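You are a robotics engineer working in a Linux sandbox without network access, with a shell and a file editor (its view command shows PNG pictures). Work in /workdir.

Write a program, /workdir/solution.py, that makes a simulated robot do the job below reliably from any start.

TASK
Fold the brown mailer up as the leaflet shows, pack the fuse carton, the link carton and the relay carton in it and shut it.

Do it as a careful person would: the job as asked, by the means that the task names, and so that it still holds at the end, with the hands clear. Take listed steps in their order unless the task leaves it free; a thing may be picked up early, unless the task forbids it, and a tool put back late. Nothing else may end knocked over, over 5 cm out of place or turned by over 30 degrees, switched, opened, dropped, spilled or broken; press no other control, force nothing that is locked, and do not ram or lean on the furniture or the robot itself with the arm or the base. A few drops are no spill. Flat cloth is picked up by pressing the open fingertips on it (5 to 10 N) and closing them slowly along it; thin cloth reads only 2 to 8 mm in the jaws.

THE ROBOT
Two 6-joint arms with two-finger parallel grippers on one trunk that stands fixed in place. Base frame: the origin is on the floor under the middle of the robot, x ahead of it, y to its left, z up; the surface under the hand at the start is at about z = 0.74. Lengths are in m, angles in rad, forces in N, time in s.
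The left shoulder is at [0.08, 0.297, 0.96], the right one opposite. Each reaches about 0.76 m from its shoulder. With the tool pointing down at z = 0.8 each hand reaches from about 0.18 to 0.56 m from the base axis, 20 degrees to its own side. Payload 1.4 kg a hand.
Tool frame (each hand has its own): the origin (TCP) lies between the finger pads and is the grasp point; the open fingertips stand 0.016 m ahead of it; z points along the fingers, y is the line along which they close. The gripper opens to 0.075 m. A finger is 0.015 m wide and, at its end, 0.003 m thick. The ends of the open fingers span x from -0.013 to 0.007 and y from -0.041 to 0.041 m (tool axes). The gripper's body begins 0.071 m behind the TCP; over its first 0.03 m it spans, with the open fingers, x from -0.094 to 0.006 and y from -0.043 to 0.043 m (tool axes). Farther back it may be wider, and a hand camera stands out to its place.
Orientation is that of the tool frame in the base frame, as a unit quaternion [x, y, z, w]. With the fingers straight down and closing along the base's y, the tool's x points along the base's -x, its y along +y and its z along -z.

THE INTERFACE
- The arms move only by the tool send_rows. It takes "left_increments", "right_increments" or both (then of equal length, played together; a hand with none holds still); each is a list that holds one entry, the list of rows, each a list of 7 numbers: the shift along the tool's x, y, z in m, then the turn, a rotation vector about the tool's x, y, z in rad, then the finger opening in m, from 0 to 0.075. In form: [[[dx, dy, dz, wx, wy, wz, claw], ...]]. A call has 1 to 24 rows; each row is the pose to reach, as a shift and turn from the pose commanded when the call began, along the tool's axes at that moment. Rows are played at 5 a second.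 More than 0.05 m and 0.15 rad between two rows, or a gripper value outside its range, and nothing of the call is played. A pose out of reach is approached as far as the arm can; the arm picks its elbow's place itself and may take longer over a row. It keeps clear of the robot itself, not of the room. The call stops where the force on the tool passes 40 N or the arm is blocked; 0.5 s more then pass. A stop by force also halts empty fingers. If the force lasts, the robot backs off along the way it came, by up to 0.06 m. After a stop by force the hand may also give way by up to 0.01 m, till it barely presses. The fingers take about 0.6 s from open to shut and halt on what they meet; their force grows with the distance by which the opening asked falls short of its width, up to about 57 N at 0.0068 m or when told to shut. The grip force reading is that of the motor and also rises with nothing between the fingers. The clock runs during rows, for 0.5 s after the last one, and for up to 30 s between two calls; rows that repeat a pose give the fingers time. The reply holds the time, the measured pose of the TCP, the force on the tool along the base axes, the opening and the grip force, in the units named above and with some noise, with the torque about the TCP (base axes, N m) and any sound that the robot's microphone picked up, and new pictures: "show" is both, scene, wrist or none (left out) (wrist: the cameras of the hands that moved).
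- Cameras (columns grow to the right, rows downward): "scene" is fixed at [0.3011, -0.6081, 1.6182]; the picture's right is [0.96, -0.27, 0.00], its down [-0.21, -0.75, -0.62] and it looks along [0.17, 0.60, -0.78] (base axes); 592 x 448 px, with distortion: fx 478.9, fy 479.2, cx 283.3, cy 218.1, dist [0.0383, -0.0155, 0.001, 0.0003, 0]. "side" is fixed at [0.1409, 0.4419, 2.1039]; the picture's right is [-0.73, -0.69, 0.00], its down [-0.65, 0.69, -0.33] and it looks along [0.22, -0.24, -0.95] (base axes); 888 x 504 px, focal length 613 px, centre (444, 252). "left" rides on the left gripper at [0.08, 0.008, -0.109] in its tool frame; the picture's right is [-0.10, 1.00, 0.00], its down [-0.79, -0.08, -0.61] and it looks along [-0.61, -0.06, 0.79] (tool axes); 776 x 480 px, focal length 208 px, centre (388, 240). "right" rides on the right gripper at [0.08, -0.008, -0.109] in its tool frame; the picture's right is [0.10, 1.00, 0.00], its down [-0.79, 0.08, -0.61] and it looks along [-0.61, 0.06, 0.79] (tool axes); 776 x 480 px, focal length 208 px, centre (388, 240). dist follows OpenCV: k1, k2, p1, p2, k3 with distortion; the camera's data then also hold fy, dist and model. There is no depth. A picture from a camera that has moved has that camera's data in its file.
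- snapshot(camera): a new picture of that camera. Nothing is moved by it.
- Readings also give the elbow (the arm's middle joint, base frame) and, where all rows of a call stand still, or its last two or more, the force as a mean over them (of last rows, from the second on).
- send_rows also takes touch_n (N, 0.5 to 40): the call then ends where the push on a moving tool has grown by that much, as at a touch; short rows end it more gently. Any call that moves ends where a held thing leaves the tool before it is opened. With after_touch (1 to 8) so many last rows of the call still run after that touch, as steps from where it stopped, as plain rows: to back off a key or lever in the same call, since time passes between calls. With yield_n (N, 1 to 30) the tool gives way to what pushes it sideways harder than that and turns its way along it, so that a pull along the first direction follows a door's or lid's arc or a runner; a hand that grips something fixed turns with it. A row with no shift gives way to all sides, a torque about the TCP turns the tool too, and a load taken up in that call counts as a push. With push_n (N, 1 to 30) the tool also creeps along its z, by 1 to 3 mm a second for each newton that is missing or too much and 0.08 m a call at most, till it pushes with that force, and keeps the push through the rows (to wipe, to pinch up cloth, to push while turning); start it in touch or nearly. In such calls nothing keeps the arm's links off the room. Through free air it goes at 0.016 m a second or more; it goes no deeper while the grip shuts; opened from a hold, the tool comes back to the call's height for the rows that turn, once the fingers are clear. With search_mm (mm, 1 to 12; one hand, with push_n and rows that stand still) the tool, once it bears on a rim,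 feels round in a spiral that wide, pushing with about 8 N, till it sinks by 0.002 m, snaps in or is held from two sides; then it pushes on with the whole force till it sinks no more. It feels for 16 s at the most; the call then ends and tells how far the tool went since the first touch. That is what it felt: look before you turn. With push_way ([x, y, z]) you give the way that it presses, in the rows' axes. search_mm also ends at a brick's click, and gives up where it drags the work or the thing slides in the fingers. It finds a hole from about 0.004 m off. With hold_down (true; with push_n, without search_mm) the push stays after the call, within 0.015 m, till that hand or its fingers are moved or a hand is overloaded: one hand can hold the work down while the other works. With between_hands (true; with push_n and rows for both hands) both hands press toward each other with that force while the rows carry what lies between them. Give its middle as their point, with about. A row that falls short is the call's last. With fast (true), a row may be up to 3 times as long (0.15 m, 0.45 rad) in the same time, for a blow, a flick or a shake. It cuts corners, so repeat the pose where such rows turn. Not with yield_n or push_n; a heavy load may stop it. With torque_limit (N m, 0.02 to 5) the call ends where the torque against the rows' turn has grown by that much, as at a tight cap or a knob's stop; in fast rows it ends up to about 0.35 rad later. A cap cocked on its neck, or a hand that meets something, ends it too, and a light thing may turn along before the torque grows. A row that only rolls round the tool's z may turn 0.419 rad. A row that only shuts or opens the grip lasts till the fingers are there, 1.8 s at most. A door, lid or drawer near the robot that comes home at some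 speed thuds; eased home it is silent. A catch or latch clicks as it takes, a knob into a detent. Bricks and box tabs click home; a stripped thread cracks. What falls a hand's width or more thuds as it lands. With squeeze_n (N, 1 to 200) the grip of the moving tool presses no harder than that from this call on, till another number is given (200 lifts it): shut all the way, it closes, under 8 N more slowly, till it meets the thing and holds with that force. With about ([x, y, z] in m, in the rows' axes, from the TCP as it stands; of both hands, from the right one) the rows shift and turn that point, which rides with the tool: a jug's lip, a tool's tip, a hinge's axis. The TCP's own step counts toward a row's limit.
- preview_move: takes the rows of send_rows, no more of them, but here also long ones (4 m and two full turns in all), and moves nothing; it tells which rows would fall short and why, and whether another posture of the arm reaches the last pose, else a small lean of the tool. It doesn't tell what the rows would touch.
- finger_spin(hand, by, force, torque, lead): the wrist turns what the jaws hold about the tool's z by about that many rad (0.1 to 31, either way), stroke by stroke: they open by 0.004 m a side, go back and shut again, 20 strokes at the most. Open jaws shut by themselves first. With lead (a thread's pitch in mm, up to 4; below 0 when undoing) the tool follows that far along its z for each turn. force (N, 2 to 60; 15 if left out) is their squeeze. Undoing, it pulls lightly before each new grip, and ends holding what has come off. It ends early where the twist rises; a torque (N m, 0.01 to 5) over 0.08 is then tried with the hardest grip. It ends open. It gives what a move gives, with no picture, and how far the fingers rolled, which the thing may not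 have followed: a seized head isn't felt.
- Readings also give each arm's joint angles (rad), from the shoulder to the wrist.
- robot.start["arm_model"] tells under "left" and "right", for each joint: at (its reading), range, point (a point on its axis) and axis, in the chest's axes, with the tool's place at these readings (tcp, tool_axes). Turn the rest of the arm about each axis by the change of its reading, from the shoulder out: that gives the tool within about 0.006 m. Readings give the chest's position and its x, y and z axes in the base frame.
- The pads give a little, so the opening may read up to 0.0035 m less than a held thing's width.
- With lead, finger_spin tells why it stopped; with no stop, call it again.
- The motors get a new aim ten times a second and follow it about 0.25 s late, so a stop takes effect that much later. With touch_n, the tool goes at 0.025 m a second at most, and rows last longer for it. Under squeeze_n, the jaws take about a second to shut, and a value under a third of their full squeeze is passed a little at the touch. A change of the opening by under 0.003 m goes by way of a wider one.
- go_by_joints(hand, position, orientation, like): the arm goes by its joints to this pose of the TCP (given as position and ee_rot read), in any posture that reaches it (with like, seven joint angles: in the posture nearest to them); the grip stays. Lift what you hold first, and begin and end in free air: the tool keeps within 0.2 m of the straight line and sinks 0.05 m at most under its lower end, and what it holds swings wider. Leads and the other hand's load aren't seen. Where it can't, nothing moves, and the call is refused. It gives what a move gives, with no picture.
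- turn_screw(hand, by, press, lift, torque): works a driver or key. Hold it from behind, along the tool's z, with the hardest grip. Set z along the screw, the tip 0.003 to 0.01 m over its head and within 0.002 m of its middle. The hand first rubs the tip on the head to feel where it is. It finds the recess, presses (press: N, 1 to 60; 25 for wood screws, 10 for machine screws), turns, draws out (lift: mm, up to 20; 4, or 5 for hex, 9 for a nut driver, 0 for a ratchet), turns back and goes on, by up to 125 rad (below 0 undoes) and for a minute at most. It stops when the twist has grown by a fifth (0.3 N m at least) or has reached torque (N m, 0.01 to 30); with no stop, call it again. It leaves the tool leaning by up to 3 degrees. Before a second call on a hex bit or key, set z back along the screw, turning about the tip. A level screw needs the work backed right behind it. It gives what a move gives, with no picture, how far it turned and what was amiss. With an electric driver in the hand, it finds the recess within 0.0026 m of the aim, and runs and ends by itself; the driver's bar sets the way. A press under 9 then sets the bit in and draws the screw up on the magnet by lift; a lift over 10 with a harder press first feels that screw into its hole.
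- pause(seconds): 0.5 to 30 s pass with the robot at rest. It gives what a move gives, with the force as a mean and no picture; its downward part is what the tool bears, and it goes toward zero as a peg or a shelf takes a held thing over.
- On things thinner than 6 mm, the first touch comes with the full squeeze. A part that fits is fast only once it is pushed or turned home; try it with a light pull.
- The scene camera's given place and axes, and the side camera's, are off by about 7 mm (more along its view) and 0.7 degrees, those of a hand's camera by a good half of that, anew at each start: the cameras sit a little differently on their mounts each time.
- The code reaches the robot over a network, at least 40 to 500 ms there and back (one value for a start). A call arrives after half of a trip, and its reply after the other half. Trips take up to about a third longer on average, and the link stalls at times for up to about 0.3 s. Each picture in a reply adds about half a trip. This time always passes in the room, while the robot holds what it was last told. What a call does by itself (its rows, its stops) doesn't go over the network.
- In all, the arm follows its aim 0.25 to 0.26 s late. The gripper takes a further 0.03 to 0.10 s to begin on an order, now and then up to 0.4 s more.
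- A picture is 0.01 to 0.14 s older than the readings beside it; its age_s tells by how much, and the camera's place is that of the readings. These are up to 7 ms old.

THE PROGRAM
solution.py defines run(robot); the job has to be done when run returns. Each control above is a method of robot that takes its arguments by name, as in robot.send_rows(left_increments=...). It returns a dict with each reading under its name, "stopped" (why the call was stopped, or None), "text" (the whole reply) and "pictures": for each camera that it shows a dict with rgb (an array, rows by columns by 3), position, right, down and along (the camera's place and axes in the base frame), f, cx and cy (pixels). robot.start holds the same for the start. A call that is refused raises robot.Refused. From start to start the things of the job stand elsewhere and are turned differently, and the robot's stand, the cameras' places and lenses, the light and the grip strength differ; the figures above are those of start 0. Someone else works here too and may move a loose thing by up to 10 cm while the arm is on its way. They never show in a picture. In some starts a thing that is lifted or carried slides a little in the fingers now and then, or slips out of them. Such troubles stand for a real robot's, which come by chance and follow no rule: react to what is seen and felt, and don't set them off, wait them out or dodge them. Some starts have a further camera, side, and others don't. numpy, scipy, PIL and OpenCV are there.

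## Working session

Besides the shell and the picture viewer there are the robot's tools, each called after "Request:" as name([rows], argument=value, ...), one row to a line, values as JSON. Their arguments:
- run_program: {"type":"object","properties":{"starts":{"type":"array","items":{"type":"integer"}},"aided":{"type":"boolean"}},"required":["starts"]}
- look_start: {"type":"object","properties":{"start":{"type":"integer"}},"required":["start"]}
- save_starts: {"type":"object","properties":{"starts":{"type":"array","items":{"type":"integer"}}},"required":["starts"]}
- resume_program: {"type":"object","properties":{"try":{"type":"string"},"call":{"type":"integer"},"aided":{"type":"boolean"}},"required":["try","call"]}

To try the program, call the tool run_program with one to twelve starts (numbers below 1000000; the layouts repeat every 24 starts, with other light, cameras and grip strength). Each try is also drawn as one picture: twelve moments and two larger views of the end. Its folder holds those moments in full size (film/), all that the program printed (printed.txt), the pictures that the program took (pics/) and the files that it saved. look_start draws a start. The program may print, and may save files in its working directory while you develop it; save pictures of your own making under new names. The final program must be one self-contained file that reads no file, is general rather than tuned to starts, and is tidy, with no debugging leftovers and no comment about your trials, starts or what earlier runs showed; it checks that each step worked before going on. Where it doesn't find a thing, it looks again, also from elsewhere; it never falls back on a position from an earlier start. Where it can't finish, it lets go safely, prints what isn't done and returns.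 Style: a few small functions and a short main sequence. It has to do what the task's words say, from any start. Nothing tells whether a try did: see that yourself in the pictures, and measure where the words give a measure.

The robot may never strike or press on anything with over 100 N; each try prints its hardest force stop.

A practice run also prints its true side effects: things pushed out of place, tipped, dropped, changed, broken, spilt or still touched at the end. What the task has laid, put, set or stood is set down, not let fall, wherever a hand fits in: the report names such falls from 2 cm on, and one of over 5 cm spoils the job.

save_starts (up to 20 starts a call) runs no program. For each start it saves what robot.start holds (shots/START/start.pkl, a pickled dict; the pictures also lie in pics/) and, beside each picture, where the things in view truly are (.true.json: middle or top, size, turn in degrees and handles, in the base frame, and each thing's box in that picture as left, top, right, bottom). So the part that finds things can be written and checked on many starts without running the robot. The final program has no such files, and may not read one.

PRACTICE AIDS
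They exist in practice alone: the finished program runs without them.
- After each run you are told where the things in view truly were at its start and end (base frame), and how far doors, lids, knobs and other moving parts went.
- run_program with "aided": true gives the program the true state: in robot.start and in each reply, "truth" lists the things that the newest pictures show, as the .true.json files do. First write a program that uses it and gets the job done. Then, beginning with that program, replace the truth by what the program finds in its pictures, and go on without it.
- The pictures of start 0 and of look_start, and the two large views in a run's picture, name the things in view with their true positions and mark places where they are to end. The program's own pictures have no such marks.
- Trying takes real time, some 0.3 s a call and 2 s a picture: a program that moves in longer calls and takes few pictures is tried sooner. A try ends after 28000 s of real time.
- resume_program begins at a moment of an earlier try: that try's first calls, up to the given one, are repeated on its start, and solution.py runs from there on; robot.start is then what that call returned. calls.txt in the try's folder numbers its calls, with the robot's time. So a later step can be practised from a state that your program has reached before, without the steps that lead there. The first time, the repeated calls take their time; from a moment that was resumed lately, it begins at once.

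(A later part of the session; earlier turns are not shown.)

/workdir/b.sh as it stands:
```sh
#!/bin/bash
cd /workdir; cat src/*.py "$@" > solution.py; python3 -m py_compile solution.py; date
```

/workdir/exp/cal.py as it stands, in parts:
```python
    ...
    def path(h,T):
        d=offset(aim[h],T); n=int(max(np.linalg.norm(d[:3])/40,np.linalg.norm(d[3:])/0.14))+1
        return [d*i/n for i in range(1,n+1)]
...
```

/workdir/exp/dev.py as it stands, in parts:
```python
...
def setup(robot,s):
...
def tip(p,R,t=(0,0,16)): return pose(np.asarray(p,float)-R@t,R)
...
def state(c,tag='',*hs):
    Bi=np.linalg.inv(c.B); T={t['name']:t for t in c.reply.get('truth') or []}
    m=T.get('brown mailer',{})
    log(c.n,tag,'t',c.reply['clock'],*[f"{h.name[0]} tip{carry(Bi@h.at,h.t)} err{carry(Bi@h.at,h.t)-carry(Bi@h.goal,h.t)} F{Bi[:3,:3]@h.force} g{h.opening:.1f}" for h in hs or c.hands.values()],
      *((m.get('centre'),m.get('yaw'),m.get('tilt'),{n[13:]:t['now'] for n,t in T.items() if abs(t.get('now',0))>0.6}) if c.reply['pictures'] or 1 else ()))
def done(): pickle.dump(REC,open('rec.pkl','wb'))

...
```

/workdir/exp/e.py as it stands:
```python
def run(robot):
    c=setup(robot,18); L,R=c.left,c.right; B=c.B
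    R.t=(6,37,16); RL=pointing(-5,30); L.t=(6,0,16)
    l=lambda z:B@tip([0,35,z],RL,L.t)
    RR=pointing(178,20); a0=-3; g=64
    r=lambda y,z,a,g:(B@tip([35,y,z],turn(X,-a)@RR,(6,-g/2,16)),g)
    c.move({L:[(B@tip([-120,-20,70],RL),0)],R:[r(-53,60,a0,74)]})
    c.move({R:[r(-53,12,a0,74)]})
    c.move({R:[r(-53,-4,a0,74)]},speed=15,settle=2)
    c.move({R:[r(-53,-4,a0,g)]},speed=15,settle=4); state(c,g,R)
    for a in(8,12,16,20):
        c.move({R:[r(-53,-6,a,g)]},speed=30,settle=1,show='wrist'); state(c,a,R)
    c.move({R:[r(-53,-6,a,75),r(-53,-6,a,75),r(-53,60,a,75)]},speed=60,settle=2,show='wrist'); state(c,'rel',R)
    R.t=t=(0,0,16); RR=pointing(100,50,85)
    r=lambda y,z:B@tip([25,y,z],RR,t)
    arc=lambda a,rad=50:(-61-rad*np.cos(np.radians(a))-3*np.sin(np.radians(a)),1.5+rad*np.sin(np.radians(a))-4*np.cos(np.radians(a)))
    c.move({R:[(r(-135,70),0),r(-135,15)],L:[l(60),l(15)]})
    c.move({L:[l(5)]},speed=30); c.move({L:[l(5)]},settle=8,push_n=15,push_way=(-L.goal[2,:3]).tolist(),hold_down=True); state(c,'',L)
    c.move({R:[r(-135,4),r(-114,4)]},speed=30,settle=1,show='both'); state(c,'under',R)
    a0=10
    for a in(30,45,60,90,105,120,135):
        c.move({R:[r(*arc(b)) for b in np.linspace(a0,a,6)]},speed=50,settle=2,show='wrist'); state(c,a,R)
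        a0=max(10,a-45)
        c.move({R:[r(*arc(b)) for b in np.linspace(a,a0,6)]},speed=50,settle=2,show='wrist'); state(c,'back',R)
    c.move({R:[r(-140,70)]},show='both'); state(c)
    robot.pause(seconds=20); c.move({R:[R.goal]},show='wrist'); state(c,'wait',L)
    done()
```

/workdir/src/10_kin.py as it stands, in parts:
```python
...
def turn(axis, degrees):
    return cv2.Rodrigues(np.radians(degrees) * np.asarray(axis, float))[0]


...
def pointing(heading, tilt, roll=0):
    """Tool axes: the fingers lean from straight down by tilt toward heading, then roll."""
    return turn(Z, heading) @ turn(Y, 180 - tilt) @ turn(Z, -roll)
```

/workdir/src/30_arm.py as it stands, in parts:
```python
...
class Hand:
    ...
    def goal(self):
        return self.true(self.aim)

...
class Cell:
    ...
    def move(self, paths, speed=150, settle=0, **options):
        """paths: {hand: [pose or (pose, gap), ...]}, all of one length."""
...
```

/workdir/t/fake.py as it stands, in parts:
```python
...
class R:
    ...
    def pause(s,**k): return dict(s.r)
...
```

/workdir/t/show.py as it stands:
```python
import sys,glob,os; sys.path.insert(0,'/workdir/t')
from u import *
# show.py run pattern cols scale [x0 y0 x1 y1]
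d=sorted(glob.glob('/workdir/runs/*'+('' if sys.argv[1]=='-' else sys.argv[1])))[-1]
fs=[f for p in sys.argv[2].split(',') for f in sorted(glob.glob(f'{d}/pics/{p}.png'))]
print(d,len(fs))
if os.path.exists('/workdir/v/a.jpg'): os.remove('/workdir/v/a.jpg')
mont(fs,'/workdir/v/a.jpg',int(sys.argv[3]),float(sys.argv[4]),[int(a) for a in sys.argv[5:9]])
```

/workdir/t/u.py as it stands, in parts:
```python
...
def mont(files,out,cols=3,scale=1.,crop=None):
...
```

Request:
run_program(starts=[18], aided=true)

```text
start 18: the program ran to its end; ended at 82 s after 30 calls; force stops 0; side effects: mailer is still touched; picture: runs/015_start18/film.png
truly, at the start (base frame, m): brown mailer middle [0.409, -0.043, 0.741], turned -93.0 degrees; fuse carton middle [0.433, 0.261, 0.754], turned -68.0 degrees; brown mailer inside top [0.413, -0.043, 0.743], turned -93.0 degrees; link carton middle [0.328, -0.363, 0.752], turned -79.0 degrees; relay carton middle [0.325, 0.262, 0.755], turned -172.0 degrees; brown mailer right front ear middle [0.313, -0.165, 0.741], turned to -0.0 degrees (shut 90.0, open 0.0); brown mailer front wall middle [0.319, -0.038, 0.741], turned to 0.0 degrees (shut 90.0, open 0.0); brown mailer right outer wall middle [0.402, -0.178, 0.741], turned to -0.0 degrees (shut 90.0, open 0.0); brown mailer right wall top middle [0.4, -0.213, 0.741], turned to 0.0 degrees (shut 90.0, open 0.0); brown mailer right inner wall middle [0.398, -0.247, 0.741], turned to 0.0 degrees (shut 90.0, open 0.0); brown mailer right back ear middle [0.491, -0.174, 0.741], turned to 0.0 degrees (shut 90.0, open 0.0); brown mailer back wall middle [0.499, -0.048, 0.741], turned to -0.0 degrees (shut 90.0, open 0.0); brown mailer left front ear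 middle [0.326, 0.087, 0.741], turned to -0.0 degrees (shut 90.0, open 0.0); brown mailer left outer wall middle [0.416, 0.092, 0.741], turned to -0.0 degrees (shut 90.0, open 0.0); brown mailer left wall top middle [0.418, 0.126, 0.741], turned to 0.0 degrees (shut 90.0, open 0.0); brown mailer left back ear middle [0.504, 0.078, 0.741], turned to 0.0 degrees (shut 90.0, open 0.0)
truly, at the end (base frame, m): brown mailer middle [0.407, -0.044, 0.741], turned -93.0 degrees; fuse carton middle [0.433, 0.261, 0.754], turned -68.0 degrees; brown mailer inside top [0.411, -0.044, 0.743], turned -93.0 degrees; link carton middle [0.328, -0.363, 0.752], turned -79.0 degrees; relay carton middle [0.325, 0.262, 0.755], turned -172.0 degrees; brown mailer back wall middle [0.498, -0.049, 0.741], turned to 0.0 degrees (shut 90.0, open 0.0); brown mailer front wall middle [0.317, -0.039, 0.745], turned to 6.2 degrees (shut 90.0, open 0.0); brown mailer left back ear middle [0.503, 0.077, 0.742], turned to 0.0 degrees (shut 90.0, open 0.0); brown mailer right front ear middle [0.311, -0.165, 0.745], turned to 0.0 degrees (shut 90.0, open 0.0); brown mailer left outer wall middle [0.415, 0.091, 0.742], turned to 0.0 degrees (shut 90.0, open 0.0); brown mailer right back ear middle [0.489, -0.175, 0.741], turned to 0.0 degrees (shut 90.0, open 0.0); brown mailer right outer wall middle [0.4, -0.178, 0.742], turned to 0.0 degrees (shut 90.0, open 0.0); brown mailer lid middle [0.586, -0.054, 0.741], turned to -0.0 degrees (shut 90.0, open 0.0); brown mailer left wall top middle [0.417, 0.126, 0.742], turned to -0.0 degrees (shut 90.0, open 0.0); brown mailer left front ear middle [0.325, 0.087, 0.745], turned to 0.0 degrees (shut 90.0, open 0.0); brown mailer right wall top middle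 [0.398, -0.213, 0.742], turned to -0.0 degrees (shut 90.0, open 0.0)
truly, parts that move: brown mailer right front ear turns from 90 (shut) to 0 (open) degrees: -0 at the start, -0 to -0 on the way, 0 at the end; brown mailer front wall turns from 90 (shut) to 0 (open) degrees: 0 at the start, 0 to 24.9 on the way, 6.2 at the end; brown mailer right outer wall turns from 90 (shut) to 0 (open) degrees: -0 at the start, -0 to -0 on the way, 0 at the end; brown mailer right wall top turns from 90 (shut) to 0 (open) degrees: 0 at the start, 0 to 0 on the way, -0 at the end; brown mailer right inner wall turns from 90 (shut) to 0 (open) degrees: 0 at the start, 0 to 0 on the way, -0 at the end; brown mailer right back ear turns from 90 (shut) to 0 (open) degrees: 0 at the start, 0 to 0 on the way, 0 at the end; brown mailer back wall turns from 90 (shut) to 0 (open) degrees: -0 at the start, -0 to -0 on the way, 0 at the end; brown mailer left front ear turns from 90 (shut) to 0 (open) degrees: -0 at the start, -0 to -0 on the way, 0 at the end
```

```bash
cd /workdir && cat $(ls -d runs/* | tail -1)/log.txt; python3 t/show.py - '0[0-9][0-9]_scene' 2 1
```

```text
4 64 t 9.4 r tip[  33.1 -126.6   -1.9] err[ 0.5 -4.8  5.7] F[ 3.1 -6.8 24.4] g65.3 [0.407, -0.043, 0.742] -93.0 0 {}
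5 8 t 10.8 r tip[  33.1 -126.1   11.7] err[ 0.5 -4.8  8.1] F[ 2.6 -5.4 22.1] g65.0 [0.407, -0.043, 0.741] -93.0 0 {'front wall': 11.5}
6 12 t 12.1 r tip[  33.2 -124.9   17. ] err[ 0.6 -4.5  8.7] F[ 2.4 -4.7 22.2] g64.6 [0.407, -0.043, 0.741] -93.0 0 {'front wall': 16.1}
7 16 t 13.4 r tip[  32.7 -123.6   21.9] err[ 0.1 -4.4  8.9] F[ 2.2 -2.4 19.1] g64.5 [0.407, -0.043, 0.741] -93.0 0 {'front wall': 20.4}
8 20 t 14.8 r tip[  32.5 -122.4   27. ] err[-0.  -4.7  9.4] F[ 1.8 -1.  18.5] g64.4 [0.407, -0.043, 0.741] -93.0 0 {'front wall': 24.9}
9 rel t 17.7 r tip[  30.4 -122.6   84.7] err[-2.   0.3 -0.7] F[ 0.7  0.9 -1.6] g74.9 [0.407, -0.043, 0.742] -93.0 0 {'front wall': 6.2}
  # 10 {'right hand out of reach, approached as far as the arm can': "row 11 (row 11: the arm would meet the robot's body; short by 0.015 m and 0.0 rad)"}
12  t 25.4 l tip[ 0.9 32.6  0.4] err[ 0.9 -2.4 -4.6] F[-2.9  0.  15.8] g0.1 [0.407, -0.043, 0.741] -93.0 0 {'front wall': 6.2}
  # 13 {'right hand out of reach, approached as far as the arm can': "row 1 (row 1: the arm would meet the robot's body; short by 0.006 m and 0.0 rad)"}
13 under t 26.4 r tip[  25.  -135.1   56.8] err[ 0.4 -0.2 -0.2] F[0.7 0.6 0.8] g0.0 [0.407, -0.043, 0.741] -93.0 0 {'front wall': 6.2}
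  # 14 {'right hand out of reach, approached as far as the arm can': "row 1 (row 1: the arm would meet the robot's body; short by 0.009 m and 0.0 rad)"}
14 30 t 27.7 r tip[  25.1 -135.1   56.8] err[ 0.5 -0.2 -0.2] F[-0.2 -0.   0.8] g0.0 [0.407, -0.043, 0.741] -93.0 0 {'front wall': 6.2}
  # 15 {'right hand out of reach, approached as far as the arm can': "row 1 (row 1: the arm would meet the robot's body; short by 0.008 m and 0.0 rad)"}
15 back t 28.8 r tip[  24.8 -134.2   56.2] err[ 0.2  0.2 -0.1] F[-0.4  0.1  0.9] g0.0 [0.407, -0.043, 0.741] -93.0 0 {'front wall': 6.2}
  # 16 {'right hand out of reach, approached as far as the arm can': "row 1 (row 1: the arm would meet the robot's body; short by 0.009 m and 0.0 rad)"}
16 45 t 30.0 r tip[  24.8 -134.2   56.2] err[ 0.2  0.2 -0.1] F[ 0.7 -0.4  0.4] g0.0 [0.407, -0.043, 0.741] -93.0 0 {'front wall': 6.2}
  # 17 {'right hand out of reach, approached as far as the arm can': "row 7 (row 7: the arm would meet the robot's body; short by 0.008 m and 0.0 rad)"}
17 back t 32.3 r tip[  26.4 -101.1   28.7] err[ 1.4  1.1 -0.4] F[-1.1  1.1  0. ] g0.0 [0.407, -0.043, 0.741] -93.0 0 {'front wall': 6.2}
  # 18 {'right hand out of reach, approached as far as the arm can': "row 1 (row 1: the arm would meet the robot's body; short by 0.008 m and 0.0 rad)"}
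18 60 t 33.5 r tip[  26.6 -101.2   28.6] err[ 1.6  0.8 -0.6] F[-0.6  0.4  0.4] g0.0 [0.407, -0.043, 0.741] -93.0 0 {'front wall': 6.2}
  # 19 {'right hand out of reach, approached as far as the arm can': "row 5 (row 5: the arm would meet the robot's body; short by 0.004 m and 0.0 rad)"}
19 back t 35.4 r tip[  26.  -101.3   28.3] err[ 1.   0.9 -0.7] F[-0.1  0.5  1.5] g0.0 [0.407, -0.043, 0.741] -93.0 0 {'front wall': 6.2}
  # 20 {'right hand out of reach, approached as far as the arm can': "row 1 (row 1: the arm would meet the robot's body; short by 0.006 m and 0.0 rad)"}
20 90 t 36.5 r tip[  26.  -101.3   28.3] err[ 1.   0.9 -0.2] F[ 0.4 -0.1  0.8] g0.0 [0.407, -0.043, 0.741] -93.0 0 {'front wall': 6.2}
21 back t 39.9 r tip[ 25.2 -98.7  34.1] err[ 0.2 -0.2  0. ] F[0.4 0.8 1.2] g0.0 [0.407, -0.043, 0.741] -93.0 0 {'front wall': 6.2}
22 105 t 43.4 r tip[ 26.1 -51.9  51.6] err[ 1.1 -1.   0.7] F[-0.   0.1  0.8] g0.0 [0.407, -0.043, 0.741] -93.0 0 {'front wall': 6.2}
23 back t 45.9 r tip[ 25.9 -89.1  41.7] err[ 0.9 -0.5 -1.1] F[-0.4  0.5  1.1] g0.0 [0.407, -0.043, 0.741] -93.0 0 {'front wall': 6.2}
24 120 t 49.5 r tip[ 25.1 -39.1  46.8] err[ 0.1 -0.5 -0. ] F[ 1.8 -1.   1.3] g0.0 [0.407, -0.043, 0.741] -93.0 0 {'front wall': 6.2}
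25 back t 52.0 r tip[ 24.7 -76.9  47.2] err[-0.3 -0.1 -1.6] F[-1.   1.  -2.2] g0.0 [0.407, -0.043, 0.741] -93.0 0 {'front wall': 6.2}
26 135 t 55.5 r tip[ 25.1 -29.2  39.7] err[ 0.1 -1.4  0. ] F[ 0.6 -0.8  1.3] g0.0 [0.407, -0.043, 0.741] -93.0 0 {'front wall': 6.2}
27 back t 58.0 r tip[ 24.6 -64.4  50.1] err[-0.4 -0.4 -1.4] F[-0.3  1.6 -1.5] g0.0 [0.407, -0.043, 0.741] -93.0 0 {'front wall': 6.2}
28  t 59.6 l tip[ 1.5 33.   0.3] err[ 1.5 -2.  -4.7] F[-7.6 -5.3 17.6] g0.1 r tip[  27.  -138.5   70.9] err[2.  1.5 0.9] F[2.9 2.1 1.3] g0.0 [0.407, -0.043, 0.741] -93.0 0 {'front wall': 6.2}
29 wait t 81.7 l tip[ 1.6 33.2  0.5] err[ 1.6 -1.8 -4.5] F[-3.6 -2.1 16.7] g0.1 [0.407, -0.044, 0.741] -93.0 0 {'front wall': 6.2}
/workdir/runs/015_start18 3
```

```bash
cd /workdir && sed -i 's/pointing(100,50,85)/pointing(135,50,70)/' exp/e.py && ./b.sh exp/dev.py exp/e.py && python3 t/fake.py 18
```

```text
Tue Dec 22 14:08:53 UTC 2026
dry run ok
```

Request:
run_program(starts=[18], aided=true)

```text
start 18: the program ran to its end; ended at 87 s after 30 calls; force stops 0; side effects: mailer is still touched; picture: runs/016_start18/film.png
truly, at the start (base frame, m): brown mailer middle [0.409, -0.043, 0.741], turned -93.0 degrees; fuse carton middle [0.433, 0.261, 0.754], turned -68.0 degrees; brown mailer inside top [0.413, -0.043, 0.743], turned -93.0 degrees; link carton middle [0.328, -0.363, 0.752], turned -79.0 degrees; relay carton middle [0.325, 0.262, 0.755], turned -172.0 degrees; brown mailer right front ear middle [0.313, -0.165, 0.741], turned to -0.0 degrees (shut 90.0, open 0.0); brown mailer front wall middle [0.319, -0.038, 0.741], turned to 0.0 degrees (shut 90.0, open 0.0); brown mailer right outer wall middle [0.402, -0.178, 0.741], turned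 to -0.0 degrees (shut 90.0, open 0.0); brown mailer right wall top middle [0.4, -0.213, 0.741], turned to 0.0 degrees (shut 90.0, open 0.0); brown mailer right inner wall middle [0.398, -0.247, 0.741], turned to 0.0 degrees (shut 90.0, open 0.0); brown mailer right back ear middle [0.491, -0.174, 0.741], turned to 0.0 degrees (shut 90.0, open 0.0); brown mailer back wall middle [0.499, -0.048, 0.741], turned to -0.0 degrees (shut 90.0, open 0.0); brown mailer left front ear middle [0.326, 0.087, 0.741], turned to -0.0 degrees (shut 90.0, open 0.0); brown mailer left outer wall middle [0.416, 0.092, 0.741], turned to -0.0 degrees (shut 90.0, open 0.0); brown mailer left wall top middle [0.418, 0.126, 0.741], turned to 0.0 degrees (shut 90.0, open 0.0); brown mailer left back ear middle [0.504, 0.078, 0.741], turned to 0.0 degrees (shut 90.0, open 0.0)
truly, at the end (base frame, m): brown mailer middle [0.408, -0.044, 0.741], turned -93.0 degrees; fuse carton middle [0.433, 0.261, 0.754], turned -68.0 degrees; brown mailer inside top [0.412, -0.044, 0.743], turned -93.0 degrees; link carton middle [0.328, -0.363, 0.752], turned -79.0 degrees; relay carton middle [0.325, 0.262, 0.755], turned -172.0 degrees; brown mailer back wall middle [0.499, -0.049, 0.741], turned to 0.0 degrees (shut 90.0, open 0.0); brown mailer front wall middle [0.318, -0.039, 0.745], turned to 5.8 degrees (shut 90.0, open 0.0); brown mailer right front ear middle [0.312, -0.165, 0.745], turned to 0.0 degrees (shut 90.0, open 0.0); brown mailer left back ear middle [0.504, 0.077, 0.742], turned to 0.0 degrees (shut 90.0, open 0.0); brown mailer left outer wall middle [0.416, 0.091, 0.742], turned to 0.0 degrees (shut 90.0, open 0.0); brown mailer right back ear middle [0.49, -0.175, 0.741], turned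 to 0.0 degrees (shut 90.0, open 0.0); brown mailer right outer wall middle [0.4, -0.179, 0.742], turned to 0.3 degrees (shut 90.0, open 0.0); brown mailer lid middle [0.587, -0.054, 0.741], turned to -0.0 degrees (shut 90.0, open 0.0); brown mailer left wall top middle [0.418, 0.126, 0.742], turned to -0.0 degrees (shut 90.0, open 0.0); brown mailer left front ear middle [0.326, 0.087, 0.745], turned to -0.0 degrees (shut 90.0, open 0.0); brown mailer right wall top middle [0.398, -0.213, 0.742], turned to -0.0 degrees (shut 90.0, open 0.0)
truly, parts that move: brown mailer right front ear turns from 90 (shut) to 0 (open) degrees: -0 at the start, -0 to -0 on the way, 0 at the end; brown mailer front wall turns from 90 (shut) to 0 (open) degrees: 0 at the start, 0 to 24.9 on the way, 5.8 at the end; brown mailer right outer wall turns from 90 (shut) to 0 (open) degrees: -0 at the start, -0 to 0.4 on the way, 0.3 at the end; brown mailer right wall top turns from 90 (shut) to 0 (open) degrees: 0 at the start, 0 to 0 on the way, -0 at the end; brown mailer right inner wall turns from 90 (shut) to 0 (open) degrees: 0 at the start, 0 to 0 on the way, 0 at the end; brown mailer right back ear turns from 90 (shut) to 0 (open) degrees: 0 at the start, 0 to 0 on the way, 0 at the end; brown mailer back wall turns from 90 (shut) to 0 (open) degrees: -0 at the start, -0 to -0 on the way, 0 at the end; brown mailer left front ear turns from 90 (shut) to 0 (open) degrees: -0 at the start, -0 to -0 on the way, -0 at the end
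```

```bash
cd /workdir && cat $(ls -d runs/* | tail -1)/log.txt; python3 t/show.py - '0[0-9][0-9]_scene' 2 1
```

```text
4 64 t 9.6 r tip[  32.7 -126.    -1.6] err[ 0.2 -4.2  6. ] F[ 4.5 -4.5 22.5] g65.1 [0.408, -0.043, 0.742] -93.0 0 {}
5 8 t 10.9 r tip[  32.4 -125.2   11.6] err[-0.2 -3.9  8. ] F[ 1.8 -4.1 21.3] g64.9 [0.408, -0.043, 0.741] -93.0 0 {'front wall': 11.6}
6 12 t 12.3 r tip[  32.5 -124.2   16.5] err[-0.1 -3.8  8.2] F[ 1.9 -4.9 21. ] g64.8 [0.408, -0.043, 0.741] -93.0 0 {'front wall': 15.9}
7 16 t 13.6 r tip[  32.6 -122.8   22. ] err[-0.  -3.6  9. ] F[ 0.2  0.2 18.8] g64.6 [0.408, -0.043, 0.741] -93.0 0 {'front wall': 20.5}
8 20 t 14.9 r tip[  31.8 -121.5   27. ] err[-0.8 -3.7  9.5] F[ 0.1  0.1 17.3] g64.4 [0.408, -0.043, 0.741] -93.0 0 {'front wall': 24.9}
9 rel t 17.8 r tip[  30.4 -122.3   85.1] err[-2.   0.7 -0.4] F[-0.8  1.4 -1.5] g75.1 [0.408, -0.043, 0.742] -93.0 0 {'front wall': 6.3}
  # 10 {'right hand out of reach, approached as far as the arm can': "row 11 (row 11: the arm would meet the robot's body; short by 0.029 m and 0.035 rad)"}
12  t 25.6 l tip[ 0.5 32.3  0.6] err[ 0.6 -2.6 -4.4] F[-4.  -3.5 16. ] g0.1 [0.408, -0.043, 0.741] -93.0 0 {'front wall': 6.3}
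  # 13 {'right hand out of reach, approached as far as the arm can': "row 1 (row 1: the arm would meet the robot's body; short by 0.005 m and 0.0 rad)"}
13 under t 26.6 r tip[  25.4 -134.1   68.5] err[ 0.7 -0.2 -0.5] F[0.4 0.3 0.1] g0.1 [0.408, -0.043, 0.741] -93.0 0 {'front wall': 6.3}
  # 14 {'right hand out of reach, approached as far as the arm can': "row 7 (row 7: the arm would meet the robot's body; short by 0.006 m and 0.0 rad)", 'the right wrist leant on something, up to 4 N': ''}
14 30 t 29.1 r tip[  24.2 -112.8   14.9] err[-0.7  1.   0.5] F[ 0.9 -0.1  2.7] g0.1 [0.408, -0.043, 0.741] -93.0 0 {'front wall': 6.3}
  # 15 {'right hand out of reach, approached as far as the arm can': "row 7 (row 7: the arm would meet the robot's body; short by 0.006 m and 0.0 rad)"}
15 back t 31.4 r tip[  24.3 -109.2   10.9] err[-0.6  0.7 -0.1] F[ 0.3 -0.3  2.1] g0.1 [0.408, -0.043, 0.741] -93.0 0 {'front wall': 5.8}
  # 16 {'right hand out of reach, approached as far as the arm can': "row 1 (row 1: the arm would meet the robot's body; short by 0.005 m and 0.0 rad)"}
16 45 t 32.6 r tip[  24.3 -109.2   10.9] err[-0.6  0.7 -0.3] F[-0.4  0.6  2.4] g0.1 [0.408, -0.043, 0.741] -93.0 0 {'front wall': 5.8}
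  # 17 {'right hand out of reach, approached as far as the arm can': "row 8 (row 8: the arm would meet the robot's body; short by 0.007 m and 0.0 rad)"}
17 back t 35.1 r tip[  25.5 -110.1   11.4] err[ 0.5 -0.2  0.2] F[0.5 0.3 2.6] g0.1 [0.408, -0.043, 0.741] -93.0 0 {'front wall': 5.7}
  # 18 {'right hand out of reach, approached as far as the arm can': "row 1 (row 1: the arm would meet the robot's body; short by 0.005 m and 0.0 rad)"}
18 60 t 36.3 r tip[  25.5 -110.1   11.4] err[ 0.5 -0.2  0.2] F[0.4 0.8 2.8] g0.1 [0.408, -0.043, 0.741] -93.0 0 {'front wall': 5.7}
  # 19 {'the right wrist leant on something, up to 5 N': ''}
19 back t 39.4 r tip[  25.3 -110.9   12.2] err[ 0.3 -0.9  1.6] F[0.2 0.9 2.8] g0.1 [0.408, -0.043, 0.741] -93.0 0 {'front wall': 5.7}
20 90 t 42.9 r tip[ 27.4 -63.9  51.8] err[2.4 0.1 0.3] F[ 0.4 -1.3  0.9] g0.1 [0.408, -0.043, 0.741] -93.0 0 {'front wall': 5.7}
21 back t 45.5 r tip[ 27.  -99.8  34.7] err[ 2.  -1.3  0.7] F[0.2 0.2 0.7] g0.1 [0.408, -0.043, 0.741] -93.0 0 {'front wall': 5.7}
22 105 t 49.0 r tip[ 27.9 -51.4  51.6] err[ 2.9 -0.4  0.8] F[ 1.  -1.   1.9] g0.1 [0.408, -0.043, 0.741] -93.0 0 {'front wall': 5.7}
23 back t 51.5 r tip[ 27.5 -89.9  42.9] err[ 2.5 -1.3  0.1] F[-0.6  0.2  2. ] g0.1 [0.408, -0.043, 0.741] -93.0 0 {'front wall': 5.7}
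24 120 t 55.0 r tip[ 26.9 -39.7  46.2] err[ 1.9 -1.1 -0.6] F[ 0.2 -0.6  1.3] g0.1 [0.408, -0.043, 0.741] -93.0 0 {'front wall': 5.7}
25 back t 57.6 r tip[ 27.  -77.1  47.9] err[ 2.  -0.3 -0.9] F[0.9 0.6 0.4] g0.1 [0.408, -0.043, 0.741] -93.0 0 {'front wall': 5.7}
26 135 t 61.1 r tip[ 27.6 -29.3  38.9] err[ 2.6 -1.5 -0.8] F[ 0.1 -1.7  0.7] g0.1 [0.408, -0.043, 0.741] -93.0 0 {'front wall': 5.7}
27 back t 63.6 r tip[ 27.2 -65.   50.5] err[ 2.2 -1.  -1. ] F[-0.8  0.4 -0.2] g0.1 [0.408, -0.044, 0.741] -93.0 0 {'front wall': 5.7}
  # 28 {'right hand out of reach, approached as far as the arm can': "row 3 (row 3: the arm would meet the robot's body; short by 0.01 m and 0.0 rad)"}
28  t 65.1 l tip[ 1.1 32.7  0.6] err[ 1.1 -2.3 -4.5] F[-4.1 -0.6 17.6] g0.1 r tip[  27.  -129.5   69.2] err[2.3 1.4 1.4] F[-0.4  1.  -3. ] g0.1 [0.408, -0.044, 0.741] -93.0 0 {'front wall': 5.7}
29 wait t 87.2 l tip[ 1.4 32.9  0.5] err[ 1.4 -2.1 -4.5] F[-2.8 -0.8 16.1] g0.1 [0.408, -0.044, 0.741] -93.0 0 {'front wall': 5.8}
/workdir/runs/016_start18 3
```

```bash
cd /workdir && python3 - <<'E'
import sys; sys.path.insert(0,'t')
from u import *
import glob
d='runs/016_start18/'
print(sorted(glob.glob(d+'film/*')))
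mont(sorted(glob.glob(d+'pics/*scene.png'))[1:3]+['shots/3/pics/000_side.png','shots/7/pics/000_side.png'],'v/a.jpg',2,1)
E
```

```text
['runs/016_start18/film/00_0s.png', 'runs/016_start18/film/01_5s.png', 'runs/016_start18/film/02_18s.png', 'runs/016_start18/film/03_23s.png', 'runs/016_start18/film/04_27s.png', 'runs/016_start18/film/05_33s.png', 'runs/016_start18/film/06_45s.png', 'runs/016_start18/film/07_52s.png', 'runs/016_start18/film/08_58s.png', 'runs/016_start18/film/09_64s.png', 'runs/016_start18/film/10_86s.png', 'runs/016_start18/film/11_87s.png']
```

View /workdir/v/a.jpg

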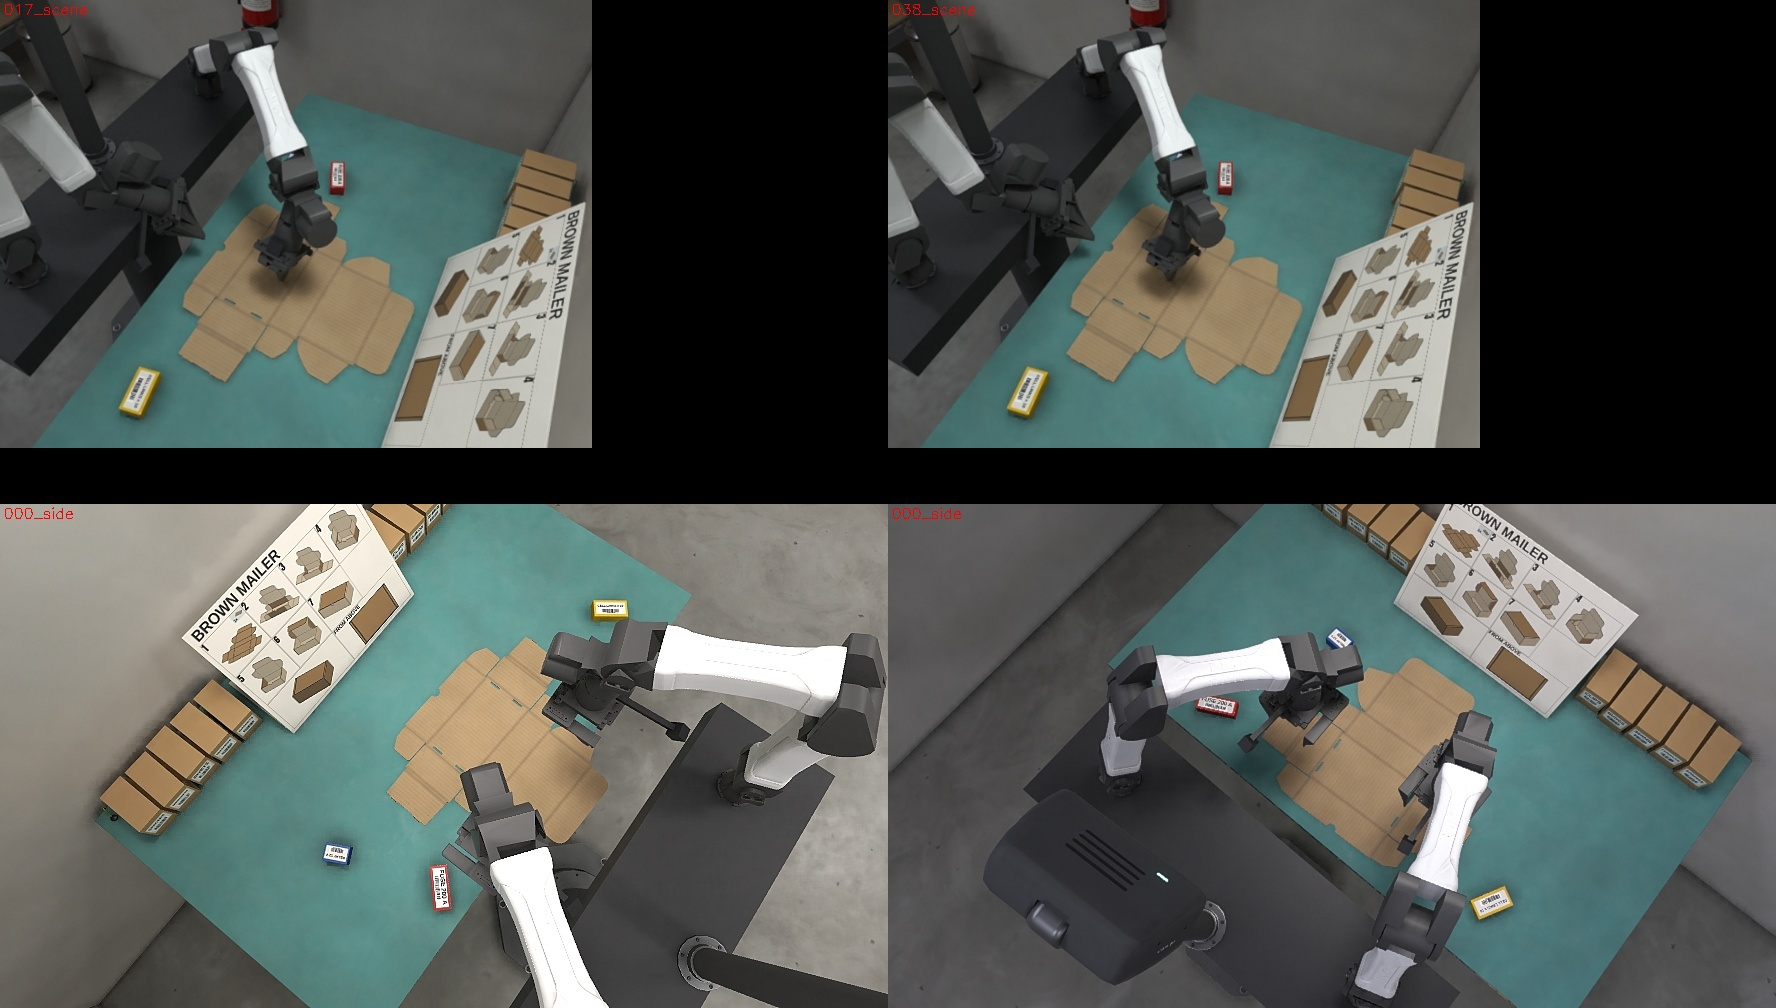

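```bash
cd /workdir
cat > exp/e.py <<'E'

def run(robot):
    c=setup(robot,18); L,R=c.left,c.right; B=c.B
    R.t=(6,37,16); RL=pointing(-5,30); L.t=(6,0,16)
    l=lambda z:B@tip([0,35,z],RL,L.t)
    RR=pointing(178,20); a0=-3; g=64
    r=lambda y,z,a,g:(B@tip([35,y,z],turn(X,-a)@RR,(6,-g/2,16)),g)
    c.move({L:[(B@tip([-120,-20,70],RL),0)],R:[r(-53,60,a0,74)]})
    c.move({R:[r(-53,12,a0,74)]})
    c.move({R:[r(-53,-4,a0,74)]},speed=15,settle=2)
    c.move({R:[r(-53,-4,a0,g)]},speed=15,settle=4); state(c,g,R)
    for a,g,z in((10,64,-6),(20,62,-8),(32,60,-12)):
        c.move({R:[r(-53,z,a,g)]},speed=30,settle=1,show='wrist'); state(c,a,R)
    c.move({R:[r(-53,-6,10,63)]},speed=30,settle=1,show='wrist'); state(c,a,R)
    c.move({R:[r(-53,-6,10,75),r(-53,-6,10,75),r(-53,10,10,75)]},speed=60,settle=2,show='wrist'); state(c,'rel',R)
    g=30; R.t=t=(6,g/2,16); RR=turn(X,10)@pointing(178,25)
    r=lambda y,z:(B@tip([30,y,z],RR,t),g)
    arc=lambda a,pre:(-59-62.7*np.cos(np.radians(a))+pre,max(2,1.5+62.7*np.sin(np.radians(a))-14))
    c.move({R:[r(-135,70),r(-135,40)],L:[l(60),l(15)]})
    c.move({L:[l(5)]},speed=30); c.move({L:[l(5)]},settle=8,push_n=15,push_way=(-L.goal[2,:3]).tolist(),hold_down=True); state(c,'',L)
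    g=74; R.t=t=(6,g/2,16)
    c.move({R:[r(-128,40),r(-128,3)]},speed=30,settle=1,show='both'); state(c,'under',R)
    a0=10
    for a in(45,60,75,90,105,120,135):
        c.move({R:[r(*arc(b,np.interp(b,[20,60],[10,0]))) for b in np.linspace(a0,a,6)]},speed=50,settle=2,show='wrist'); state(c,a,R)
        a0=max(10,a-65)
        c.move({R:[r(*arc(b,-3)) for b in np.linspace(a,a0,6)]},speed=50,settle=2,show='wrist'); state(c,'back',R)
    c.move({R:[r(-110,90)]},show='both'); state(c)
    robot.pause(seconds=20); c.move({R:[R.goal]},show='wrist'); state(c,'wait',L)
    done()
E
./b.sh exp/dev.py exp/e.py && python3 t/fake.py 18
```

```text
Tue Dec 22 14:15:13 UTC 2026
dry run ok
```

Request:
run_program(starts=[18], aided=true)

```text
start 18: the program ran to its end; ended at 89 s after 30 calls; force stops 1, the hardest at 40 N; side effects: mailer is still touched; picture: runs/017_start18/film.png
truly, at the start (base frame, m): brown mailer middle [0.409, -0.043, 0.741], turned -93.0 degrees; fuse carton middle [0.433, 0.261, 0.754], turned -68.0 degrees; brown mailer inside top [0.413, -0.043, 0.743], turned -93.0 degrees; link carton middle [0.328, -0.363, 0.752], turned -79.0 degrees; relay carton middle [0.325, 0.262, 0.755], turned -172.0 degrees; brown mailer right front ear middle [0.313, -0.165, 0.741], turned to -0.0 degrees (shut 90.0, open 0.0); brown mailer front wall middle [0.319, -0.038, 0.741], turned to 0.0 degrees (shut 90.0, open 0.0); brown mailer right outer wall middle [0.402, -0.178, 0.741], turned to -0.0 degrees (shut 90.0, open 0.0); brown mailer right wall top middle [0.4, -0.213, 0.741], turned to 0.0 degrees (shut 90.0, open 0.0); brown mailer right inner wall middle [0.398, -0.247, 0.741], turned to 0.0 degrees (shut 90.0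, open 0.0); brown mailer right back ear middle [0.491, -0.174, 0.741], turned to 0.0 degrees (shut 90.0, open 0.0); brown mailer back wall middle [0.499, -0.048, 0.741], turned to -0.0 degrees (shut 90.0, open 0.0); brown mailer left front ear middle [0.326, 0.087, 0.741], turned to -0.0 degrees (shut 90.0, open 0.0); brown mailer left outer wall middle [0.416, 0.092, 0.741], turned to -0.0 degrees (shut 90.0, open 0.0); brown mailer left wall top middle [0.418, 0.126, 0.741], turned to 0.0 degrees (shut 90.0, open 0.0); brown mailer left back ear middle [0.504, 0.078, 0.741], turned to 0.0 degrees (shut 90.0, open 0.0)
truly, at the end (base frame, m): brown mailer middle [0.407, -0.045, 0.741], turned -93.0 degrees; fuse carton middle [0.433, 0.261, 0.754], turned -68.0 degrees; brown mailer inside top [0.411, -0.045, 0.743], turned -93.0 degrees; link carton middle [0.328, -0.363, 0.752], turned -79.0 degrees; relay carton middle [0.325, 0.262, 0.755], turned -172.0 degrees; brown mailer back wall middle [0.498, -0.05, 0.741], turned to 0.0 degrees (shut 90.0, open 0.0); brown mailer front wall middle [0.317, -0.04, 0.742], turned to 0.6 degrees (shut 90.0, open 0.0); brown mailer right front ear middle [0.311, -0.166, 0.742], turned to 0.1 degrees (shut 90.0, open 0.0); brown mailer right outer wall middle [0.4, -0.179, 0.742], turned to 0.2 degrees (shut 90.0, open 0.0); brown mailer right back ear middle [0.489, -0.176, 0.742], turned to 0.0 degrees (shut 90.0, open 0.0); brown mailer left back ear middle [0.504, 0.076, 0.742], turned to 0.0 degrees (shut 90.0, open 0.0); brown mailer left outer wall middle [0.415, 0.09, 0.742], turned to 0.1 degrees (shut 90.0, open 0.0); brown mailer lid middle [0.587, -0.055, 0.742], turned to 0.1 degrees (shut 90.0, open 0.0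); brown mailer right wall top middle [0.398, -0.214, 0.742], turned to -0.0 degrees (shut 90.0, open 0.0); brown mailer left wall top middle [0.417, 0.125, 0.742], turned to -0.0 degrees (shut 90.0, open 0.0); brown mailer left front ear middle [0.326, 0.086, 0.742], turned to 0.0 degrees (shut 90.0, open 0.0)
truly, parts that move: brown mailer right front ear turns from 90 (shut) to 0 (open) degrees: -0 at the start, -0 to 0.2 on the way, 0.1 at the end; brown mailer front wall turns from 90 (shut) to 0 (open) degrees: 0 at the start, 0 to 13.4 on the way, 0.6 at the end; brown mailer right outer wall turns from 90 (shut) to 0 (open) degrees: -0 at the start, -0 to 0.2 on the way, 0.2 at the end; brown mailer right wall top turns from 90 (shut) to 0 (open) degrees: 0 at the start, 0 to 0 on the way, -0 at the end; brown mailer right inner wall turns from 90 (shut) to 0 (open) degrees: 0 at the start, 0 to 0 on the way, -0 at the end; brown mailer right back ear turns from 90 (shut) to 0 (open) degrees: 0 at the start, 0 to 0 on the way, 0 at the end; brown mailer back wall turns from 90 (shut) to 0 (open) degrees: -0 at the start, -0.1 to -0 on the way, 0 at the end; brown mailer left front ear turns from 90 (shut) to 0 (open) degrees: -0 at the start, -0 to -0 on the way, 0 at the end
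```

```bash
cd /workdir && cat $(ls -d runs/* | tail -1)/log.txt
```

```text
4 64 t 9.5 r tip[  32.9 -126.2   -2. ] err[ 0.3 -4.4  5.6] F[ 4.9 -6.3 24.3] g64.8 [0.408, -0.043, 0.742] -93.0 0 {}
5 10 t 10.9 r tip[  32.8 -125.2   14. ] err[ 0.2 -4.3  8. ] F[ 2.4 -4.7 20.7] g64.4 [0.408, -0.043, 0.741] -93.0 0 {'front wall': 13.4}
6 20 t 12.9 r tip[  30.8 -121.4   26.5] err[-1.8 -4.5 11.3] F[ 1.6 -0.3 20. ] g61.2 [0.408, -0.043, 0.742] -93.0 0 {}
7 32 t 14.5 r tip[  30.2 -114.3   39.5] err[-2.5 -4.5 16. ] F[ 1.3  5.1 18.8] g59.1 [0.407, -0.043, 0.742] -93.0 0 {}
8 32 t 16.7 r tip[  31.4 -126.1   15.2] err[-1.2 -5.7  9.3] F[ 2.1 -0.2 23.3] g62.4 [0.407, -0.043, 0.742] -93.0 0 {}
9 rel t 18.9 r tip[  31.7 -127.7   22.5] err[-0.7 -1.4 -0.4] F[ 0.6  0.9 -1.6] g74.9 [0.407, -0.043, 0.742] -93.0 0 {}
12  t 25.0 l tip[ 1.3 32.2  0.7] err[ 1.4 -2.8 -4.3] F[-1.8  0.5 15.8] g0.1 [0.407, -0.043, 0.741] -93.0 0 {}
13 under t 28.4 r tip[  30.9 -128.1    2.9] err[ 0.9 -0.1 -0.1] F[ 0.8 -1.5  0.6] g73.5 [0.407, -0.043, 0.741] -93.0 0 {}
14 45 t 31.3 r tip[  28.7 -101.7   31.2] err[-1.3 -2.1 -0.6] F[-0.9 -0.  -1.1] g73.5 [0.407, -0.043, 0.741] -93.0 0 {'front wall': 3.2}
15 back t 33.8 r tip[  28.1 -123.3    2.8] err[-1.9  0.5  0.8] F[0.1 0.5 1.7] g73.5 [0.407, -0.043, 0.741] -93.0 0 {}
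16 60 t 36.8 r tip[ 29.4 -90.6  41.3] err[-0.6 -0.2 -0.5] F[-0.7 -0.3 -0.7] g73.5 [0.407, -0.043, 0.741] -93.0 0 {}
17 back t 40.1 r tip[  29.8 -123.6    2.4] err[-0.2  0.2  0.4] F[ 1.1 -0.   2. ] g73.5 [0.407, -0.043, 0.741] -93.0 0 {}
18 75 t 43.9 r tip[ 31.3 -86.1  46.7] err[  1.3 -10.8  -1.4] F[ 0.8 -5.3  1.1] g73.1 [0.407, -0.043, 0.741] -93.0 0 {'front wall': 3.4}
19 back t 47.4 r tip[  29.5 -123.4    2.6] err[-0.5  0.4  0.6] F[-0.2  1.1  1. ] g73.7 [0.407, -0.043, 0.741] -93.0 0 {}
20 90 t 51.1 r tip[ 32.4 -86.3  50.5] err[  2.4 -27.3   0.3] F[  1.6 -13.9   8.1] g72.7 [0.407, -0.043, 0.741] -93.0 0 {}
21 back t 54.7 r tip[  29.1 -119.2   14.1] err[-0.9 -0.4  0.1] F[0.6 0.3 1.4] g73.7 [0.407, -0.043, 0.741] -93.0 0 {}
  # 22 {'right hand out of reach, approached as far as the arm can': 'row 11 (row 11: the arm would meet the other arm; short by 0.006 m and 0.0 rad)'}
22 105 t 57.8 r tip[ 32.9 -85.4  50.3] err[ 2.9 -3.3  5.2] F[  4.3 -18.8  12.7] g72.4 [0.407, -0.043, 0.741] -93.0 0 {}
  # 23 {'right hand out of reach, approached as far as the arm can': 'row 1 (row 1: the arm would meet the other arm; short by 0.009 m and 0.0 rad)'}
23 back t 59.0 r tip[ 32.9 -85.5  50.3] err[ 2.9 -2.3  4.2] F[  2.9 -16.4  11.9] g72.3 [0.407, -0.043, 0.741] -93.0 0 {}
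  # 24 {'right hand out of reach, approached as far as the arm can': 'row 7 (row 7: the arm would meet the other arm; short by 0.004 m and 0.0 rad)'}
24 120 t 61.4 r tip[ 32.8 -85.7  50.2] err[ 2.8 -2.5  4.1] F[  3.9 -19.2  12.7] g72.3 [0.407, -0.043, 0.741] -93.0 0 {}
  # 25 {'right hand out of reach, approached as far as the arm can': 'row 1 (row 1: the arm would meet the other arm; short by 0.009 m and 0.0 rad)'}
25 back t 62.5 r tip[ 33.2 -85.5  50.2] err[ 3.2 -1.8  4.1] F[  2.5 -15.1  10.8] g72.3 [0.408, -0.043, 0.741] -93.0 0 {}
  # 26 {'right hand out of reach, approached as far as the arm can': 'row 4 (row 4: the arm would meet the other arm; short by 0.005 m and 0.0 rad)'}
26 135 t 64.3 r tip[ 33.3 -85.2  49.5] err[ 3.3 -1.5  3.4] F[  3.3 -18.7  13.2] g72.3 [0.408, -0.043, 0.741] -93.0 0 {}
  # 27 {'right hand out of reach, approached as far as the arm can': 'row 1 (row 1: the arm would meet the other arm; short by 0.009 m and 0.0 rad)'}
27 back t 65.5 r tip[ 33.3 -85.1  49.5] err[ 3.3 -1.6  3.1] F[  3.  -17.4  12.7] g72.3 [0.408, -0.043, 0.741] -93.0 0 {}
  # 28 {'stopped in row 2 (left hand)': 'the force on the tool passed its limit at 40 N (the readings are from after the stop); the commanded pose is now the measured one'}
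28  t 67.1 l tip[15.1 31.1  4. ] err[15.1 -3.9 -1. ] F[-0.2 -1.8  1.4] g0.1 r tip[ 39.3 -96.1  75.8] err[9.4 2.9 3.5] F[ 0.2 -1.3  1. ] g73.5 [0.407, -0.045, 0.741] -93.0 0 {}
29 wait t 89.2 l tip[14.5 31.3  2.8] err[14.5 -3.7 -2.2] F[-0.8 -2.4  2.3] g0.1 [0.407, -0.045, 0.741] -93.0 0 {}
```

```bash
cd /workdir
ls runs/003_start22/pics/*.png runs/004_start22/pics/*.png | xargs -n1 basename | tr '\n' ' '; python3 t/show.py 004_start22 '0[0-9][1-9]_left' 4 0.55
```

```text
000_left.png 000_right.png 000_scene.png 000_side.png 001_scene.png 002_left.png 003_left.png 003_scene.png 004_left.png 004_right.png 004_scene.png 000_left.png 000_right.png 000_scene.png 000_side.png 001_left.png 001_right.png 001_scene.png 002_right.png 002_scene.png 003_right.png 003_scene.png 004_right.png 004_scene.png 005_right.png 005_scene.png 006_left.png 006_right.png 006_scene.png 007_left.png 007_right.png 007_scene.png 008_left.png 008_right.png 008_scene.png /workdir/runs/004_start22 4
```

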